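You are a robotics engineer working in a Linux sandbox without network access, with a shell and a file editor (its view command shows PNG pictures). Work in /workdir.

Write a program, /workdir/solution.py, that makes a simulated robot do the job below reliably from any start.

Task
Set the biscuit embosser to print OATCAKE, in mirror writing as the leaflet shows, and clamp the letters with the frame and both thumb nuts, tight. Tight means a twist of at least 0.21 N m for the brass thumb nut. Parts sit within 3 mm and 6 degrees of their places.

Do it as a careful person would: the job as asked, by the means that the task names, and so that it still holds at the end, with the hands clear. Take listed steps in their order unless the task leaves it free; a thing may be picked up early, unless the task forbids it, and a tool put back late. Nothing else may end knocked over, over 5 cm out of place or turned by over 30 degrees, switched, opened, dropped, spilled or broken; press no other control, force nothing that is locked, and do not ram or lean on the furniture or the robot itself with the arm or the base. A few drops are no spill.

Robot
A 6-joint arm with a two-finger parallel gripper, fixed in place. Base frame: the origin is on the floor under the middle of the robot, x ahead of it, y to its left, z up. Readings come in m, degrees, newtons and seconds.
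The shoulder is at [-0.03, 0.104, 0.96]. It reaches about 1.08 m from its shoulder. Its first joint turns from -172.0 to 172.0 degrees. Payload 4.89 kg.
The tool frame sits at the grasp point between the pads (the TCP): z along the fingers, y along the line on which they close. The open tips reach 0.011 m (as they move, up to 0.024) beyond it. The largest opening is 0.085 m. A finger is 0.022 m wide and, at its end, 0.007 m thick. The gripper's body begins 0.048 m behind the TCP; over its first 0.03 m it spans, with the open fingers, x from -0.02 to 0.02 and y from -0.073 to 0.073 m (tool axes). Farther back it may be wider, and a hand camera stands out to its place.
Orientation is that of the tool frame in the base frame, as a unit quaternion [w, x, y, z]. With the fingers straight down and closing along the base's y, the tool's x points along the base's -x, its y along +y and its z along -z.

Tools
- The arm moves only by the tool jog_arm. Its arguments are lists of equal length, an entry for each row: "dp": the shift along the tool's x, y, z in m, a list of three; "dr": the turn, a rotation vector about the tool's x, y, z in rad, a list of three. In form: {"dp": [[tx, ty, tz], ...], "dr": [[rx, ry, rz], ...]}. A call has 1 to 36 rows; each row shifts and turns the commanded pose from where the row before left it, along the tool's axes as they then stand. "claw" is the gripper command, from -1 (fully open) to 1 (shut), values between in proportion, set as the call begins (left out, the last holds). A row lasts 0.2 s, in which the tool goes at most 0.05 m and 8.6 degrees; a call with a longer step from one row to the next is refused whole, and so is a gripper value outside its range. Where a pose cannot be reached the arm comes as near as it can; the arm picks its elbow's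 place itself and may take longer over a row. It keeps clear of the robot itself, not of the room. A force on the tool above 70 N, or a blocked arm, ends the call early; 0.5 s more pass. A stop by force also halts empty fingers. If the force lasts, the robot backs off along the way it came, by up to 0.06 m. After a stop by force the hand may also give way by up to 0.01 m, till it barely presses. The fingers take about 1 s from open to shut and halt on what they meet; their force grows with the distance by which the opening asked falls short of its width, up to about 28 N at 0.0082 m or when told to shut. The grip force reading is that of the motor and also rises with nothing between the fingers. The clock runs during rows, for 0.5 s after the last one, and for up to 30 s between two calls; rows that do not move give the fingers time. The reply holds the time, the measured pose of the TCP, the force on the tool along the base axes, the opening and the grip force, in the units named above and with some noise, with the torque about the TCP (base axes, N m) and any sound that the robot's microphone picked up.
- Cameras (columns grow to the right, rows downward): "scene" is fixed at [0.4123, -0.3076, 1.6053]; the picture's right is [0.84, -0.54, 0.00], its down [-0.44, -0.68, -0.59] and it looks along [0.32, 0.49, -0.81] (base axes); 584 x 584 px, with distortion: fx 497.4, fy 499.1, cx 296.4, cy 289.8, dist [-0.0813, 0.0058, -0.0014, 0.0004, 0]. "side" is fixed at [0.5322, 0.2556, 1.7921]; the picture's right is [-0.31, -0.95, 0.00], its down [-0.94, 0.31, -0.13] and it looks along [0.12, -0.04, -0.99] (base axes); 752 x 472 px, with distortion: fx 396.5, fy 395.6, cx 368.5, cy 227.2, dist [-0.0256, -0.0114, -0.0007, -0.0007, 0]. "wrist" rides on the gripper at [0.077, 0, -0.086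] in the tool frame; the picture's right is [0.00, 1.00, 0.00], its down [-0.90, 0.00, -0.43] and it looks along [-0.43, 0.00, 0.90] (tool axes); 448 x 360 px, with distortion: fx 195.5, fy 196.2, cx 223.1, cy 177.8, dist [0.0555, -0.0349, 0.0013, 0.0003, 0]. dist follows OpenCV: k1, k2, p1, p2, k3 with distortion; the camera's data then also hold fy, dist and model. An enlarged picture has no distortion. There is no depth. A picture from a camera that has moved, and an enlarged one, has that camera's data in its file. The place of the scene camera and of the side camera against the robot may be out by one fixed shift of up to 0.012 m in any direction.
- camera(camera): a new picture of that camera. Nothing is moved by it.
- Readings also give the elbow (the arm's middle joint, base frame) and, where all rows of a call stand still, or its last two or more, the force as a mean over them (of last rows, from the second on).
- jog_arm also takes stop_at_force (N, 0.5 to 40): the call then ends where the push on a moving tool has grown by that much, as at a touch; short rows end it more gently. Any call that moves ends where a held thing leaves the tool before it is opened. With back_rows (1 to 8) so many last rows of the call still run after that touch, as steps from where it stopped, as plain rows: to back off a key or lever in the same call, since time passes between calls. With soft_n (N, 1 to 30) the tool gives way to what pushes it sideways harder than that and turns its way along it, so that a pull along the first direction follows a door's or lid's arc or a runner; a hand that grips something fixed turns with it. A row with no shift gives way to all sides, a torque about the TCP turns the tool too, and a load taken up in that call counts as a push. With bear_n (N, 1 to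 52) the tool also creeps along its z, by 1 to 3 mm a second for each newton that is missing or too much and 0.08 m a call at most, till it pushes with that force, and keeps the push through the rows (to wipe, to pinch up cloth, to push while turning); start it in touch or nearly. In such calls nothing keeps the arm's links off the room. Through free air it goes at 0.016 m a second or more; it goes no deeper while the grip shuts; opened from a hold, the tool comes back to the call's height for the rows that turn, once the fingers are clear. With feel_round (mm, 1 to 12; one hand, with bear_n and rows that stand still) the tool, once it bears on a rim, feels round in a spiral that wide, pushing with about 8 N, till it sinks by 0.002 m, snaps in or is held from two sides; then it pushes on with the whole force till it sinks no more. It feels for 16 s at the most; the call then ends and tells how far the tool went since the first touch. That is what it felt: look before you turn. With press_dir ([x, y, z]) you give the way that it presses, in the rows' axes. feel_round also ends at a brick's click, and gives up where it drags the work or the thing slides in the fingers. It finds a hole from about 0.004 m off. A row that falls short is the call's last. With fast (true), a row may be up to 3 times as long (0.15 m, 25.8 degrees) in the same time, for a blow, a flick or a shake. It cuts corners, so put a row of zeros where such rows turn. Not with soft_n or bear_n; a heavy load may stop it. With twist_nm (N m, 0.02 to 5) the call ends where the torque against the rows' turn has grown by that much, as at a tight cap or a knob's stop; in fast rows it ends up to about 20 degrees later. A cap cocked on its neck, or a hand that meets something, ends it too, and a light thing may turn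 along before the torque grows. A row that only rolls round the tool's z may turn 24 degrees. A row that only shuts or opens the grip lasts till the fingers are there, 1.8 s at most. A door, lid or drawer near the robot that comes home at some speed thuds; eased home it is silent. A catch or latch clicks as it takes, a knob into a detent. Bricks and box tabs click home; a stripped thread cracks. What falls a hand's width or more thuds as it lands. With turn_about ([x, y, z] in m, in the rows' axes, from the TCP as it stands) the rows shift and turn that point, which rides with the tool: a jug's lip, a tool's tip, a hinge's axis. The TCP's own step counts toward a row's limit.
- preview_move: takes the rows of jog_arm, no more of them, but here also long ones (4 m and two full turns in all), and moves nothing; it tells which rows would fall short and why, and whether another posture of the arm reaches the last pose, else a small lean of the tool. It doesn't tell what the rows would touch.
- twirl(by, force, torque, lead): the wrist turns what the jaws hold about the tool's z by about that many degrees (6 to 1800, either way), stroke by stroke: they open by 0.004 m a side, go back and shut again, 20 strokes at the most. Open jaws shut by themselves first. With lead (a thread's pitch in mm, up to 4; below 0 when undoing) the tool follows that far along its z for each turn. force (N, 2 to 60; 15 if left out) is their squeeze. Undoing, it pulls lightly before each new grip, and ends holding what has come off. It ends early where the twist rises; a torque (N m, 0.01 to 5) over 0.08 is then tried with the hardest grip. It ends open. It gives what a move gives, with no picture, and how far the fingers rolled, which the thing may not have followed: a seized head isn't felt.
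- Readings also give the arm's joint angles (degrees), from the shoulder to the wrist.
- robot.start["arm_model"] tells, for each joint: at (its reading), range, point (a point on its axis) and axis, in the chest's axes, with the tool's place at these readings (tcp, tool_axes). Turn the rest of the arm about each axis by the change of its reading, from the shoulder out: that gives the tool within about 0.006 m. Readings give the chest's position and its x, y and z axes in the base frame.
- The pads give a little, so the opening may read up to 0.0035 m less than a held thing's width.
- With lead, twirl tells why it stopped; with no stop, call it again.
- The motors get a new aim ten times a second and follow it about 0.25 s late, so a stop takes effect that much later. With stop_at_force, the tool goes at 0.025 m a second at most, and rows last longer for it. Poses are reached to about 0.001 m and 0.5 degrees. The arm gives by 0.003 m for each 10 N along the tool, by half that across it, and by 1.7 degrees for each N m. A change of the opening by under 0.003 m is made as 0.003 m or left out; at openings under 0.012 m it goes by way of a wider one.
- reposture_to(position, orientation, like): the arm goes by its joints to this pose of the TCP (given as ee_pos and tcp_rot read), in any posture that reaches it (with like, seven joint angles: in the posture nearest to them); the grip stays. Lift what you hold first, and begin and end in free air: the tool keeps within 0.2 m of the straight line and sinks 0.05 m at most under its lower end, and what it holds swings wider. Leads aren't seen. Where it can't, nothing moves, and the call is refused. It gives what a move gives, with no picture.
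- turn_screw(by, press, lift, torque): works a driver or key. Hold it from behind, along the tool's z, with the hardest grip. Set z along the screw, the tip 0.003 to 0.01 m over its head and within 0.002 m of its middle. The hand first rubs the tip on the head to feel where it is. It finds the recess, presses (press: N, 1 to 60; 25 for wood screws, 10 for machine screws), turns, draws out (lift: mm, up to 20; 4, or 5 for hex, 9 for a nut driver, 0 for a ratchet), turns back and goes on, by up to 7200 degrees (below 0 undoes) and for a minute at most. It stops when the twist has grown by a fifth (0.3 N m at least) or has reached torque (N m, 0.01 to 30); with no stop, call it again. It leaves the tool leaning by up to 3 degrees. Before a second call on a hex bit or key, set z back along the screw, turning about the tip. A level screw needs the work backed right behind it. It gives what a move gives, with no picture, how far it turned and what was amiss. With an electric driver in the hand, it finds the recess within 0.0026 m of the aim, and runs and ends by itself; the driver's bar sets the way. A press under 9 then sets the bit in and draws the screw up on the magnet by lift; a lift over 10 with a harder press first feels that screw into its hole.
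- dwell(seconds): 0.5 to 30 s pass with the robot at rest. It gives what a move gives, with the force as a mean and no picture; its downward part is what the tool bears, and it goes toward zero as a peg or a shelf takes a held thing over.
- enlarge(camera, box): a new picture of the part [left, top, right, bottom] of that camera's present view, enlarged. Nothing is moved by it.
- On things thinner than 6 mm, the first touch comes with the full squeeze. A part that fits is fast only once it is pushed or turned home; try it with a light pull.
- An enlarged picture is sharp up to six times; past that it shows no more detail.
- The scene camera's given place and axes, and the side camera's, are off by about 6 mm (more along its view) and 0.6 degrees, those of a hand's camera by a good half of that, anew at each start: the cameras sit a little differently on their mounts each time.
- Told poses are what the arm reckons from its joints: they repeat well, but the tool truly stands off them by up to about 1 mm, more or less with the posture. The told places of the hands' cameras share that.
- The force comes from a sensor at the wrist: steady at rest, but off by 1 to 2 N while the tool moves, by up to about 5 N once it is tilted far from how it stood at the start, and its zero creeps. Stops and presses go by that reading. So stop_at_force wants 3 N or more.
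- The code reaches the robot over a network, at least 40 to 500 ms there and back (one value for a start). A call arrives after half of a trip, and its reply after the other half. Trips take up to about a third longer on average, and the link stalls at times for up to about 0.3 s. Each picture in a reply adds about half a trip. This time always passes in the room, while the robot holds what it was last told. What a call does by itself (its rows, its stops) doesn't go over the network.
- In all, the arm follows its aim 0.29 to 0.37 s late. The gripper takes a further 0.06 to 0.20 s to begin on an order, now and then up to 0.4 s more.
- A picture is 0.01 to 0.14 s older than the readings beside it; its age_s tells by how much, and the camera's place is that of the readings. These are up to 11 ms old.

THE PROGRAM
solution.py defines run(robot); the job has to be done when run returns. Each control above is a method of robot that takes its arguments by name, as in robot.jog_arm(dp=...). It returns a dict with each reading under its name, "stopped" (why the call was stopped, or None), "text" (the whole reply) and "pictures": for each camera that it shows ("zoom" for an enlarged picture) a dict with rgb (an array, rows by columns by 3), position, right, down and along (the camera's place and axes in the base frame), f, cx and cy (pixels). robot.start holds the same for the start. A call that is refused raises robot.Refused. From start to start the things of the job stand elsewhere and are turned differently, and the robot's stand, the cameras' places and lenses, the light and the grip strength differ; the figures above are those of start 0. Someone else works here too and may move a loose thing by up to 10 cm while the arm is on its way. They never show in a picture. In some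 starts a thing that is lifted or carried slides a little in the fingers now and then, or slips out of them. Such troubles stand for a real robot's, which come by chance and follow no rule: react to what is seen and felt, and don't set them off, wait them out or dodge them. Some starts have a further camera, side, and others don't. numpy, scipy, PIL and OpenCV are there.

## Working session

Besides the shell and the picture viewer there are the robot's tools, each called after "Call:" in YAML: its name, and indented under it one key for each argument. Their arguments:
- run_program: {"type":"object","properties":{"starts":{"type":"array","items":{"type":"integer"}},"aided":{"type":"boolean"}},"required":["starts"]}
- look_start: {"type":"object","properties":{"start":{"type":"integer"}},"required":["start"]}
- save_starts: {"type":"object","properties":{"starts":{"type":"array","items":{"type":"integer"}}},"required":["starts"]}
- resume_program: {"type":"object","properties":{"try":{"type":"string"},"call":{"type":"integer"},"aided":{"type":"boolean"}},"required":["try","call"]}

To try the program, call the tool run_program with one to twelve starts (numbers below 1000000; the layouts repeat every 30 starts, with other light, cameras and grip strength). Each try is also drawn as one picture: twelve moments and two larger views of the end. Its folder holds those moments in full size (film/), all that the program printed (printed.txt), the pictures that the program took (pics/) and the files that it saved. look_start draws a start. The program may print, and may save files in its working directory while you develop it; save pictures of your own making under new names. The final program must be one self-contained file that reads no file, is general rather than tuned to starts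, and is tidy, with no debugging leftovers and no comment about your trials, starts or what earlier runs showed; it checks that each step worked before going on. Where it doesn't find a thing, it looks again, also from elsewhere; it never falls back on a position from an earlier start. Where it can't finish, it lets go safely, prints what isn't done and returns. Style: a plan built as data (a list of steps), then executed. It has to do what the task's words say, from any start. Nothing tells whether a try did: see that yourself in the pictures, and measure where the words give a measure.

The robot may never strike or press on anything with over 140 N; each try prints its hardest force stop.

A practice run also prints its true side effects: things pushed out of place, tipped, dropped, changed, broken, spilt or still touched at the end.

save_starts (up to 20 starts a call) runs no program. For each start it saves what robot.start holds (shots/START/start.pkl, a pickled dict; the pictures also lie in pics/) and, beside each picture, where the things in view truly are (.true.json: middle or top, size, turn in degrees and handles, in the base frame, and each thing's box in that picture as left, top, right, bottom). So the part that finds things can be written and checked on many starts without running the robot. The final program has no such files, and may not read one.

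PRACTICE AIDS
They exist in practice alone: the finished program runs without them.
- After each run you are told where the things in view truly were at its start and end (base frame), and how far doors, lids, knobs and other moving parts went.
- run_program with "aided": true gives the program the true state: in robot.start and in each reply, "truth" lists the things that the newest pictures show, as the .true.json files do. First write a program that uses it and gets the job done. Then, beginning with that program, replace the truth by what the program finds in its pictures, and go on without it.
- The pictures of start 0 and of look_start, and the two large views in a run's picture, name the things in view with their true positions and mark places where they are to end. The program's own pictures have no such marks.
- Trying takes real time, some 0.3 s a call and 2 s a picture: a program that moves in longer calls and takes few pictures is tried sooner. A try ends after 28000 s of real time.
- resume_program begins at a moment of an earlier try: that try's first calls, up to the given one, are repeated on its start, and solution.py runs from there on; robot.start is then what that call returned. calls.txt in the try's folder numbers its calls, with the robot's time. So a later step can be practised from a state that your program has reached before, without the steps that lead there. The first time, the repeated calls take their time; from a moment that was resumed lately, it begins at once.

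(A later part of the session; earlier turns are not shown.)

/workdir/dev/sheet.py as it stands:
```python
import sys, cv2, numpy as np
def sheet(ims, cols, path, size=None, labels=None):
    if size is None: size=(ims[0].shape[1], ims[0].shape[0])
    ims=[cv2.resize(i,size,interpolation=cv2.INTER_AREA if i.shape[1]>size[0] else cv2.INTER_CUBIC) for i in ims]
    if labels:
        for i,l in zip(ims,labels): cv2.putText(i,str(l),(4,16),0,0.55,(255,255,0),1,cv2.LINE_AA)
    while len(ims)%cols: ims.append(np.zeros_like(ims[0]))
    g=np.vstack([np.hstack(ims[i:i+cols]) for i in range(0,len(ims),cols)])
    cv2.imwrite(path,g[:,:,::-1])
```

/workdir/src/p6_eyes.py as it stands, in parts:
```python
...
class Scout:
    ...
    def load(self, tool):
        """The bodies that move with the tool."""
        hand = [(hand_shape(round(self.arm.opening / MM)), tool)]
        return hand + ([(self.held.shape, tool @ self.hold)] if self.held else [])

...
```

```bash
cd /workdir && cat dev/lib.py dev/expbase.py dev/exp5.py dev/truth.py
```

```text
import glob
for _f in sorted(glob.glob('/workdir/src/p[0-9]*.py')):
    exec(compile(open(_f).read(), _f, 'exec'))
import pickle, time, json
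from sheet import sheet
def draw(view, shape, pose, others=(), scale=2):
    im = cv2.resize(np.clip(view.rgb,0,255).astype(np.uint8), None, fx=scale, fy=scale, interpolation=cv2.INTER_CUBIC)
    o = Outline(view, shape, pose, others)
    if len(o.points):
        for (u,v),w in zip(view.project(apply(pose,o.points)), o.weights):
            cv2.circle(im, (int(((u+.5)*scale-.5)*16), int(((v+.5)*scale-.5)*16)), 14, (0,255,0) if w>0.5 else (255,0,255), -1, cv2.LINE_AA, 4)
    return im
def show(T): return '%s yaw %.2f tilt %.2f'%(np.round(T[:3,3]*1e3,2), yaw_of(T)/DEG, tilt_of(T)/DEG)
def load_view(d,lens,opening=None):
    v=View(dict(position=d['told'][:3,3],right=d['told'][:3,0],down=d['told'][:3,1],along=d['told'][:3,2],f=d['f'],cx=d['centre'][0],cy=d['centre'][1],rgb=d['rgb']),lens,(hand_shape(opening or d.get('opening',85)),d['tool']))
    v.rgb=d['rgb'].astype(np.float32); return v
def tw(T): return np.round(twist_of(T)*[1e3,1e3,1e3,57.3,57.3,57.3],2)
def draw_found(view,shape,pose,others=(),scale=2,gamma=0.6):
    im=cv2.resize((255*(np.clip(view.rgb,0,255)/255)**gamma).astype(np.uint8),None,fx=scale,fy=scale,interpolation=cv2.INTER_CUBIC)
    o=Outline(view,shape,pose,others)
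    if len(o.points):
        o.search(pose,0.5*MM); m=o.residuals(pose)[0]
        allowed=max(1.0,0.3*MM/np.median(view.pixel_size(apply(pose,o.points))))
        for (u,v),t,mm in zip(view.project(apply(pose,o.points)),o.trust,m):
            cv2.circle(im,(int(((u+.5)*scale-.5)*16),int(((v+.5)*scale-.5)*16)),24,(0,255,0) if t>0.5 and abs(mm)<allowed else (255,255,0) if t>0.5 else (0,120,255),-1,cv2.LINE_AA,4)
    return im

import pickle
def show(T): return '%s yaw %.2f tilt %.2f'%(np.round(T[:3,3]*1e3,2), yaw_of(T)/DEG, tilt_of(T)/DEG)
class Spy:
    def __init__(s, robot): s.r=robot; s.start=robot.start; s.Refused=robot.Refused; s.loud=False; s.n=0
    def __getattr__(s, name):
        f=getattr(s.r,name)
        def call(**kw):
            r=f(**kw); s.n+=1; s.last=r
            if name!='enlarge' and (s.loud or r.get('stopped')):
                print('   #%d'%s.n,name,{k:(len(v) if k=='dp' else v) for k,v in kw.items() if k!='dr'},'|','t%.0f'%r['t'],'p',np.round(np.array(r['ee_pos'])*1e3,1),'yaw %.1f'%(yaw_of(tool_pose(r)@FINGERS_DOWN)/DEG),'F',r.get('mean force',r['wrist_force']),'T',r['ft_torque'],'w',r['gripper_width'],r['gripper_force'],' ; '.join(l for l in r['text'].split('\n') if not l.startswith(('chest','elbow','joint','t:','ee_pos','tcp_rot','wrist_f','mean f','ft_t','gripper_'))))
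            return r
        return call
def seeds(robot):
    out=[]
    for t in robot.start['truth']:
        n=t['name']; kind={'embosser bed':'bed','clamp frame':'frame','brass thumb nut':'nut'}.get(n) or n.split()[1].upper()
        if kind in SHAPES: out.append(Thing(kind, level_pose([*t['centre'][:2], t['foot_top_z'][0]], t['yaw']*DEG)))
    return out
def corners(thing): 
    c=apply(thing.pose,np.vstack(thing.shape.corners)); return thing.middle+(c-thing.middle)*1.35
def down(p,yaw): return shift(p)@turn(Z*yaw)@FINGERS_DOWN
def travel(arm, goal, level=0.85, rest=3):
    a=arm.aim.copy(); a[2,3]=max(a[2,3],level); b=goal.copy(); b[2,3]=max(b[2,3],level)
    way=[a]+[arm.linkage.swing(a,b,s) for s in (0.25,0.5,0.75,1)]+[goal]
    arm.move(*way,rest=rest)
def near_yaw(y, to, period=np.pi): return y-period*np.round((y-to)/period)

np.set_printoptions(suppress=True,linewidth=200)
def tw(T): return np.round(twist_of(T)*[1e3,1e3,1e3,57.3,57.3,57.3],2)
def resume(robot,start,run):
    robot=Spy(robot); now=robot.start; robot.start=pickle.load(open(f'/workdir/shots/{start}/start.pkl','rb'))
    arm=Arm(robot); arm.read(now); S=pickle.load(open(f'/workdir/runs/{run}/state.pkl','rb'))
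    arm.lens.mount=S['mount']; arm.aim=arm.pose; robot.loud=True
    return robot,arm,[Thing(*t) for t in S['things']],S
def patch(P,h): return P+np.array(list(product((-h,h),(-h,h),(0,))))
def dump(log): pickle.dump([dict(rgb=v.rgb.astype(np.uint8),told=v.told,f=v.f,centre=v.centre,tool=v.hand[0][1]) for v in log],open('log.pkl','wb'))
STILL=np.eye(4)
def run(robot):
    truth=robot.start['truth']
    robot=Spy(robot); sc=Scout(robot); arm=sc.arm; log=[]
    def keep(v,tag):
        if v is None: print('no view',tag); return
        log.append(dict(tag=tag,rgb=np.clip(v.rgb+.5,0,255).astype(np.uint8),told=v.told,f=v.f,centre=v.centre,tool=v.hand[0][1],opening=round(arm.opening/MM)))
    P,slant,dist=LOOKOUTS[0]
    v=sc.view_of(np.array(P),0.5,0,slant,dist,0); keep(v,'lookout')
    b=find_board(v); print('board',b is not None and show(b))
    tf=[t for t in truth if t['name']=='clamp frame'][0]
    if b is None: b=level_pose([tf['centre'][0]+0.11,tf['centre'][1],0.75],-np.pi/2)
    sc.bench=Bench(b,arm.linkage)
    f=find_frame(v,b); print('frame',f is not None and show(f),tf['centre'])
    bed=find_bed(v,b); print('bed',bed is not None and show(bed),[ (t['centre'],t['yaw']) for t in truth if 'bed' in t['name']])
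    if f is None: f=level_pose([*tf['centre'][:2],0.764],-np.pi/2)
    P=apply(f,[0.095,0,0.006])
    for st in CALIBRATION: keep(sc.view_of(P,0.05,*st),'cal')
    tb=[t for t in truth if 'bed' in t['name']][0]; bed=level_pose([*tb['centre'][:2],0.75],(tb['yaw']%180-180)*DEG)
    for x,bear in ((-0.06,60),(0.06,-60)): keep(sc.view_of(apply(bed,[x,0,0.02]),0.075,bear,30,0.2),'bed')
    for y,xs in ((-0.19,(0.375,0.125,-0.125,-0.375)),(0.05,(-0.375,-0.125,0.125,0.375))):
        for x in xs: keep(sc.view_of(apply(b,[x,y,0.01]),0.14,0,5,0.37,yaw_of(b)+np.pi/2),'tile')
    for t in truth:
        if t.get('tilt',0)>3 and ('letter' in t['name'] or 'nut' in t['name']):
            print(t)
            for v in sc.views_of(np.array([*t['centre'][:2],0.76])+[0.004,-0.005,0],0.04,ROUND): keep(v,'round %s %s'%(t['name'],t['centre']))
    pickle.dump(dict(log=log,truth=truth),open('log.pkl','wb'))
import json,glob
def truth(s):
    out={}
    for f in glob.glob(f'/workdir/shots/{s}/pics/*.true.json'):
        for t in json.load(open(f))['things']:
            out[(t['name'],tuple(t['centre']))]=t
    return list(out.values())
if __name__=='__main__':
    import sys,numpy as np
    for s in sys.argv[1:]:
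        print('start',s)
        for t in truth(s): print('  ',t['name'],t['centre'],t['yaw'],t['tilt'],'r %.3f'%np.hypot(t['centre'][0]-.06,t['centre'][1]))
```

```bash
cd /workdir && python3 dev/truth.py 0 10 14 && python3 -c "
import pickle
d=pickle.load(open('shots/0/start.pkl','rb'));print(d.keys())
import json,glob
f=glob.glob('shots/0/pics/*scene.true.json')[0];print(json.dumps(json.load(open(f)))[:1500])"
```

```text
start 0
   embosser bed [0.865, 0.2, 0.774] -90.0 0 r 0.829
   letter o block [0.934, 0.275, 0.766] -87.0 0 r 0.916
   letter a block [0.908, -0.115, 0.766] -168.0 0 r 0.856
   letter t block [0.97, 0.429, 0.765] 74.0 0 r 1.006
   letter c block [0.955, 0.107, 0.766] 10.0 0 r 0.901
   letter a block [0.694, -0.051, 0.766] 43.0 0 r 0.636
   letter k block [0.674, 0.41, 0.765] -98.0 0 r 0.738
   letter e block [0.798, 0.117, 0.766] -86.0 0 r 0.747
   clamp frame [0.725, 0.2, 0.767] -90.0 0 r 0.694
   brass thumb nut [0.656, 0.493, 0.75] 156.0 19 r 0.773
   brass thumb nut [0.655, -0.115, 0.75] 18.0 18 r 0.606
start 10
   embosser bed [0.815, 0.15, 0.774] -90.0 0 r 0.770
   letter o block [0.925, 0.231, 0.766] -47.0 0 r 0.895
   letter a block [0.751, 0.009, 0.766] 22.0 0 r 0.691
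   letter t block [0.863, 0.469, 0.765] 30.0 0 r 0.930
   letter c block [0.883, 0.169, 0.766] -6.0 0 r 0.840
   letter a block [0.711, -0.123, 0.766] -69.0 0 r 0.663
   letter k block [0.572, 0.463, 0.751] 168.0 90 r 0.690
   letter e block [0.939, -0.147, 0.766] 7.0 0 r 0.891
   clamp frame [0.675, 0.15, 0.767] -90.0 0 r 0.633
   brass thumb nut [0.599, 0.153, 0.754] 105.0 90 r 0.560
   brass thumb nut [0.585, 0.006, 0.748] 55.0 0 r 0.525
start 14
   embosser bed [0.947, 0.213, 0.774] -83.0 0 r 0.912
   letter o block [0.91, 0.396, 0.766] 102.0 0 r 0.938
   letter a block [0.898, -0.01, 0.766] 175.0 0 r 0.838
   letter t block [0.85, 0.529, 0.765] 27.0 0 r 0.951
   letter c block [0.854, 0.138, 0.766] -74.0 0 r 0.806
   letter a block [0.679, -0.073, 0.766] -100.0 0 r 0.623
   letter k block [0.652, 0.167, 0.761] -54.0 21 r 0.615
   letter e block [0.858, -0.101, 0.766] 154.0 0 r 0.804
   clamp frame [0.725, 0.25, 0.767] -90.0 0 r 0.710
   brass thumb nut [0.657, 0.423, 0.753] -105.0 50 r 0.732
   brass thumb nut [0.657, 0.004, 0.753] -36.0 53 r 0.597
dict_keys(['stopped', 'text', 't', 'ee_pos', 'tcp_rot', 'wrist_force', 'ft_torque', 'gripper_width', 'gripper_force', 'joint angles', 'elbow', 'chest position', 'chest axes', 'pictures', 'arm_model'])
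{"time_s": 0.0, "things": [{"name": "embosser bed", "centre": [0.865, 0.2, 0.774], "size": [0.26, 0.06, 0.048], "yaw": -90.0, "tilt": 0, "foot_top_z": [0.75, 0.798], "box": [299, 225, 394, 320]}, {"name": "letter o block", "centre": [0.934, 0.275, 0.766], "size": [0.022, 0.036, 0.031], "yaw": -87.0, "tilt": 0, "foot_top_z": [0.75, 0.781], "box": [339, 225, 357, 244]}, {"name": "letter a block", "centre": [0.908, -0.115, 0.766], "size": [0.022, 0.036, 0.031], "yaw": -168.0, "tilt": 0, "foot_top_z": [0.75, 0.781], "box": [448, 356, 471, 380]}, {"name": "letter t block", "centre": [0.97, 0.429, 0.765], "size": [0.022, 0.036, 0.031], "yaw": 74.0, "tilt": 0, "foot_top_z": [0.75, 0.781], "box": [314, 181, 331, 197]}, {"name": "letter c block", "centre": [0.955, 0.107, 0.766], "size": [0.022, 0.036, 0.031], "yaw": 10.0, "tilt": 0, "foot_top_z": [0.75, 0.781], "box": [393, 269, 413, 290]}, {"name": "letter a block", "centre": [0.694, -0.051, 0.766], "size": [0.022, 0.036, 0.031], "yaw": 43.0, "tilt": 0, "foot_top_z": [0.75, 0.781], "box": [340, 390, 361, 410]}, {"name": "letter k block", "centre": [0.674, 0.41, 0.765], "size": [0.022, 0.036, 0.031], "yaw": -98.0, "tilt": 0, "foot_top_z": [0.75, 0.781], "box": [211, 235, 230, 254]}, {"name": "letter e block", "centre": [0.798, 0.117, 0.766], "size": [0.022, 0.036, 0.031], "yaw": -86.0, "tilt": 0, "foot_top_z": [0.75, 0.781], "box": [332, 299, 352, 321]}, {"name": "clamp frame", "centre": [0.725, 0.2, 0.767], "size": [0.256, 0.052, 0.0
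```

Call:
run_program:
  starts: [0,10,14]
  aided: true

```text
start 0: the program ran to its end; ended at 101 s after 48 calls; force stops 0; side effects: none; picture: runs/013_start0/film.png
truly, at the start (base frame, m): embosser bed middle [0.865, 0.2, 0.774], turned -90.0 degrees; letter o block middle [0.934, 0.275, 0.766], turned -87.0 degrees; letter a block middle [0.908, -0.115, 0.766], turned -168.0 degrees; letter t block middle [0.97, 0.429, 0.765], turned 74.0 degrees; letter c block middle [0.955, 0.107, 0.766], turned 10.0 degrees; letter a block middle [0.694, -0.051, 0.766], turned 43.0 degrees; letter k block middle [0.674, 0.41, 0.765], turned -98.0 degrees; letter e block middle [0.798, 0.117, 0.766], turned -86.0 degrees; clamp frame middle [0.725, 0.2, 0.767], turned -90.0 degrees; brass thumb nut middle [0.656, 0.493, 0.75], turned 156.0 degrees; brass thumb nut middle [0.655, -0.115, 0.75], turned 18.0 degrees
truly, at the end (base frame, m): embosser bed middle [0.865, 0.2, 0.774], turned -90.0 degrees; letter o block middle [0.934, 0.275, 0.766], turned -87.0 degrees; letter a block middle [0.908, -0.115, 0.766], turned -168.0 degrees; letter t block middle [0.97, 0.429, 0.765], turned 74.0 degrees; letter c block middle [0.955, 0.107, 0.766], turned 10.0 degrees; letter a block middle [0.694, -0.051, 0.766], turned 43.0 degrees; letter k block middle [0.674, 0.41, 0.765], turned -98.0 degrees; letter e block middle [0.798, 0.117, 0.766], turned -86.0 degrees; clamp frame middle [0.725, 0.2, 0.767], turned -90.0 degrees; brass thumb nut middle [0.656, 0.493, 0.75], turned 156.0 degrees; brass thumb nut middle [0.655, -0.115, 0.75], turned 18.0 degrees; letter l block middle [0.815, 0.0, 0.766], turned -81.0 degrees; plum pot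 middle [0.7, -0.477, 0.763], turned -90.0 degrees; raspberry pot middle [0.625, -0.477, 0.763], turned -90.0 degrees; apricot pot middle [0.775, -0.477, 0.763], turned -90.0 degrees; gooseberry pot middle [0.55, -0.477, 0.763], turned -90.0 degrees
truly, parts that move: ticket lever turns from 0 (shut) to 55 (open) degrees: -0 at the start, -0 to -0 on the way, -0 at the end
board [838.87 194.1  742.7 ] yaw -90.03 tilt 0.00
frame [726.7  194.96 756.7 ] yaw -89.82 tilt 0.00 [0.725, 0.2, 0.767]
bed [858.87 194.09 742.7 ] yaw -90.03 tilt 0.00 [([0.865, 0.2, 0.774], -90.0)]
{'name': 'brass thumb nut', 'centre': [0.656, 0.493, 0.75], 'size': [0.03, 0.03, 0.016], 'yaw': 156.0, 'tilt': 19, 'foot_top_z': [0.736, 0.764]}
{'name': 'brass thumb nut', 'centre': [0.655, -0.115, 0.75], 'size': [0.03, 0.03, 0.016], 'yaw': 18.0, 'tilt': 18, 'foot_top_z': [0.736, 0.763]}

start 10: the program ran to its end; ended at 91 s after 48 calls; force stops 0; side effects: none; picture: runs/013_start10/film.png
truly, at the start (base frame, m): embosser bed middle [0.815, 0.15, 0.774], turned -90.0 degrees; letter o block middle [0.925, 0.231, 0.766], turned -47.0 degrees; letter a block middle [0.751, 0.009, 0.766], turned 22.0 degrees; letter t block middle [0.863, 0.469, 0.765], turned 30.0 degrees; letter c block middle [0.883, 0.169, 0.766], turned -6.0 degrees; letter a block middle [0.711, -0.123, 0.766], turned -69.0 degrees; letter k block middle [0.572, 0.463, 0.751], turned 168.0 degrees; letter e block middle [0.939, -0.147, 0.766], turned 7.0 degrees; clamp frame middle [0.675, 0.15, 0.767], turned -90.0 degrees; brass thumb nut middle [0.599, 0.153, 0.754], turned 105.0 degrees; brass thumb nut middle [0.585, 0.006, 0.748], turned 55.0 degrees
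truly, at the end (base frame, m): embosser bed middle [0.815, 0.15, 0.774], turned -90.0 degrees; letter o block middle [0.925, 0.231, 0.766], turned -47.0 degrees; letter a block middle [0.751, 0.009, 0.766], turned 22.0 degrees; letter t block middle [0.863, 0.469, 0.765], turned 30.0 degrees; letter c block middle [0.883, 0.169, 0.766], turned -6.0 degrees; letter a block middle [0.711, -0.123, 0.766], turned -69.0 degrees; letter k block middle [0.572, 0.463, 0.751], turned 168.0 degrees; letter e block middle [0.939, -0.147, 0.766], turned 7.0 degrees; clamp frame middle [0.675, 0.15, 0.767], turned -90.0 degrees; brass thumb nut middle [0.599, 0.153, 0.754], turned 105.0 degrees; brass thumb nut middle [0.585, 0.006, 0.748], turned 55.0 degrees; blue prep board middle [0.785, 0.15, 0.752], turned -90.0 degrees; letter l block middle [0.765, -0.05, 0.766], turned -81.0 degrees; letter r block middle [0.855, 0.42, 0.766], turned -94.0 degrees; embosser leaflet middle [1.059, 0.151, 0.873], turned -90.0 degrees
truly, parts that move: ticket lever turns from 0 (shut) to 55 (open) degrees: -0 at the start, -0 to -0 on the way, -0 at the end
board [780.3  142.21 751.8 ] yaw -89.93 tilt 0.00
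frame [668.33 144.35 765.8 ] yaw -90.38 tilt 0.00 [0.675, 0.15, 0.767]
bed [804.29 144.24 751.8 ] yaw -89.93 tilt 0.00 [([0.815, 0.15, 0.774], -90.0)]
{'name': 'letter k block', 'centre': [0.572, 0.463, 0.751], 'size': [0.022, 0.036, 0.031], 'yaw': 168.0, 'tilt': 90, 'foot_top_z': [0.74, 0.762]}
{'name': 'brass thumb nut', 'centre': [0.599, 0.153, 0.754], 'size': [0.03, 0.03, 0.016], 'yaw': 105.0, 'tilt': 90, 'foot_top_z': [0.734, 0.773]}

start 14: the program ran to its end; ended at 103 s after 56 calls; force stops 0; side effects: none; picture: runs/013_start14/film.png
truly, at the start (base frame, m): embosser bed middle [0.947, 0.213, 0.774], turned -83.0 degrees; letter o block middle [0.91, 0.396, 0.766], turned 102.0 degrees; letter a block middle [0.898, -0.01, 0.766], turned 175.0 degrees; letter t block middle [0.85, 0.529, 0.765], turned 27.0 degrees; letter c block middle [0.854, 0.138, 0.766], turned -74.0 degrees; letter a block middle [0.679, -0.073, 0.766], turned -100.0 degrees; letter k block middle [0.652, 0.167, 0.761], turned -54.0 degrees; letter e block middle [0.858, -0.101, 0.766], turned 154.0 degrees; clamp frame middle [0.725, 0.25, 0.767], turned -90.0 degrees; brass thumb nut middle [0.657, 0.423, 0.753], turned -105.0 degrees; brass thumb nut middle [0.657, 0.004, 0.753], turned -36.0 degrees
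truly, at the end (base frame, m): embosser bed middle [0.947, 0.213, 0.774], turned -83.0 degrees; letter o block middle [0.91, 0.396, 0.766], turned 102.0 degrees; letter a block middle [0.898, -0.01, 0.766], turned 175.0 degrees; letter t block middle [0.85, 0.529, 0.765], turned 27.0 degrees; letter c block middle [0.854, 0.138, 0.766], turned -74.0 degrees; letter a block middle [0.679, -0.073, 0.766], turned -100.0 degrees; letter k block middle [0.652, 0.167, 0.761], turned -54.0 degrees; letter e block middle [0.858, -0.101, 0.766], turned 154.0 degrees; clamp frame middle [0.725, 0.25, 0.767], turned -90.0 degrees; brass thumb nut middle [0.657, 0.423, 0.753], turned -105.0 degrees; brass thumb nut middle [0.657, 0.004, 0.753], turned -36.0 degrees; letter l block middle [0.815, 0.05, 0.766], turned -81.0 degrees; blue prep board middle [0.835, 0.25, 0.752], turned -90.0 degrees
truly, parts that move: next customer button slides from 0 (shut) to 4 (open) mm: -0 at the start, -0 to -0 on the way, -0 at the end; counter bell button slides from 0 (shut) to 4 (open) mm: -0 at the start, -0 to -0 on the way, -0 at the end
board [847.28 251.69 745.03] yaw -90.01 tilt 0.00
frame [735.82 253.23 759.03] yaw -89.99 tilt 0.00 [0.725, 0.25, 0.767]
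bed [981.27 209.67 745.03] yaw -90.01 tilt 0.00 [([0.947, 0.213, 0.774], -83.0)]
{'name': 'letter k block', 'centre': [0.652, 0.167, 0.761], 'size': [0.022, 0.036, 0.031], 'yaw': -54.0, 'tilt': 21, 'foot_top_z': [0.739, 0.784]}
{'name': 'brass thumb nut', 'centre': [0.657, 0.423, 0.753], 'size': [0.03, 0.03, 0.016], 'yaw': -105.0, 'tilt': 50, 'foot_top_z': [0.732, 0.773]}
{'name': 'brass thumb nut', 'centre': [0.657, 0.004, 0.753], 'size': [0.03, 0.03, 0.016], 'yaw': -36.0, 'tilt': 53, 'foot_top_z': [0.732, 0.773]}
```

```bash
cd /workdir && ls -la runs/013_start0 runs/013_start10 runs/013_start14 && cat dev/sheet.py && cat runs/013_start0/calls.txt | head -60
```

```text
runs/013_start0:
total 12560
drwxr-xr-x  4 agent agent     4096 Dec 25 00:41 .
drwxr-xr-x 16 agent agent     4096 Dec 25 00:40 ..
-rw-r--r--  1 agent agent      852 Jan  1  1970 calls.txt
drwxr-xr-x  2 agent agent     4096 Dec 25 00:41 film
-rw-r--r--  1 agent agent  1224266 Jan  1  1970 film.png
-rw-r--r--  1 agent agent 11560534 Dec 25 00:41 log.pkl
drwxr-xr-x  2 agent agent     4096 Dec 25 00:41 pics
-rw-r--r--  1 agent agent      489 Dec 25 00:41 printed.txt
-rw-r--r--  1 agent agent    48582 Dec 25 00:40 solution.py

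runs/013_start10:
total 12596
drwxr-xr-x  4 agent agent     4096 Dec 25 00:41 .
drwxr-xr-x 16 agent agent     4096 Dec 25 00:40 ..
-rw-r--r--  1 agent agent      851 Jan  1  1970 calls.txt
drwxr-xr-x  2 agent agent     4096 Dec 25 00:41 film
-rw-r--r--  1 agent agent  1260304 Jan  1  1970 film.png
-rw-r--r--  1 agent agent 11560534 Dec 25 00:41 log.pkl
drwxr-xr-x  2 agent agent     4096 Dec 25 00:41 pics
-rw-r--r--  1 agent agent      493 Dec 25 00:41 printed.txt
-rw-r--r--  1 agent agent    48582 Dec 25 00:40 solution.py

runs/013_start14:
total 14512
drwxr-xr-x  4 agent agent     4096 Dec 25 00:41 .
drwxr-xr-x 16 agent agent     4096 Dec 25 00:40 ..
-rw-r--r--  1 agent agent      997 Jan  1  1970 calls.txt
drwxr-xr-x  2 agent agent     4096 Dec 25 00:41 film
-rw-r--r--  1 agent agent  1294511 Jan  1  1970 film.png
-rw-r--r--  1 agent agent 13487098 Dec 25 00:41 log.pkl
drwxr-xr-x  2 agent agent     4096 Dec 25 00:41 pics
-rw-r--r--  1 agent agent      642 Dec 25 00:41 printed.txt
-rw-r--r--  1 agent agent    48582 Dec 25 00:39 solution.py
import sys, cv2, numpy as np
def sheet(ims, cols, path, size=None, labels=None):
    if size is None: size=(ims[0].shape[1], ims[0].shape[0])
    ims=[cv2.resize(i,size,interpolation=cv2.INTER_AREA if i.shape[1]>size[0] else cv2.INTER_CUBIC) for i in ims]
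    if labels:
        for i,l in zip(ims,labels): cv2.putText(i,str(l),(4,16),0,0.55,(255,255,0),1,cv2.LINE_AA)
    while len(ims)%cols: ims.append(np.zeros_like(ims[0]))
    g=np.vstack([np.hstack(ims[i:i+cols]) for i in range(0,len(ims),cols)])
    cv2.imwrite(path,g[:,:,::-1])
1 3.8 s jog_arm
2 4.2 s enlarge
3 9.2 s jog_arm
4 9.5 s enlarge
5 13.8 s jog_arm
6 14.1 s enlarge
7 18.4 s jog_arm
8 18.8 s enlarge
9 22.0 s jog_arm
10 22.5 s enlarge
11 27.1 s jog_arm
12 27.4 s enlarge
13 30.1 s jog_arm
14 30.4 s enlarge
15 35.5 s jog_arm
16 35.9 s enlarge
17 39.5 s jog_arm
18 39.8 s enlarge
19 42.7 s jog_arm
20 43.0 s enlarge
21 45.9 s jog_arm
22 46.3 s enlarge
23 49.0 s jog_arm
24 49.4 s enlarge
25 52.0 s jog_arm
26 52.4 s enlarge
27 55.0 s jog_arm
28 55.4 s enlarge
29 58.1 s jog_arm
30 58.5 s enlarge
31 61.5 s jog_arm
32 61.8 s enlarge
33 68.1 s jog_arm
34 68.5 s enlarge
35 72.4 s jog_arm
36 72.8 s enlarge
37 76.9 s jog_arm
38 77.3 s enlarge
39 81.4 s jog_arm
40 81.7 s enlarge
41 86.6 s jog_arm
42 86.9 s enlarge
43 91.0 s jog_arm
44 91.4 s enlarge
45 95.5 s jog_arm
46 95.8 s enlarge
47 99.9 s jog_arm
48 100.4 s enlarge
```

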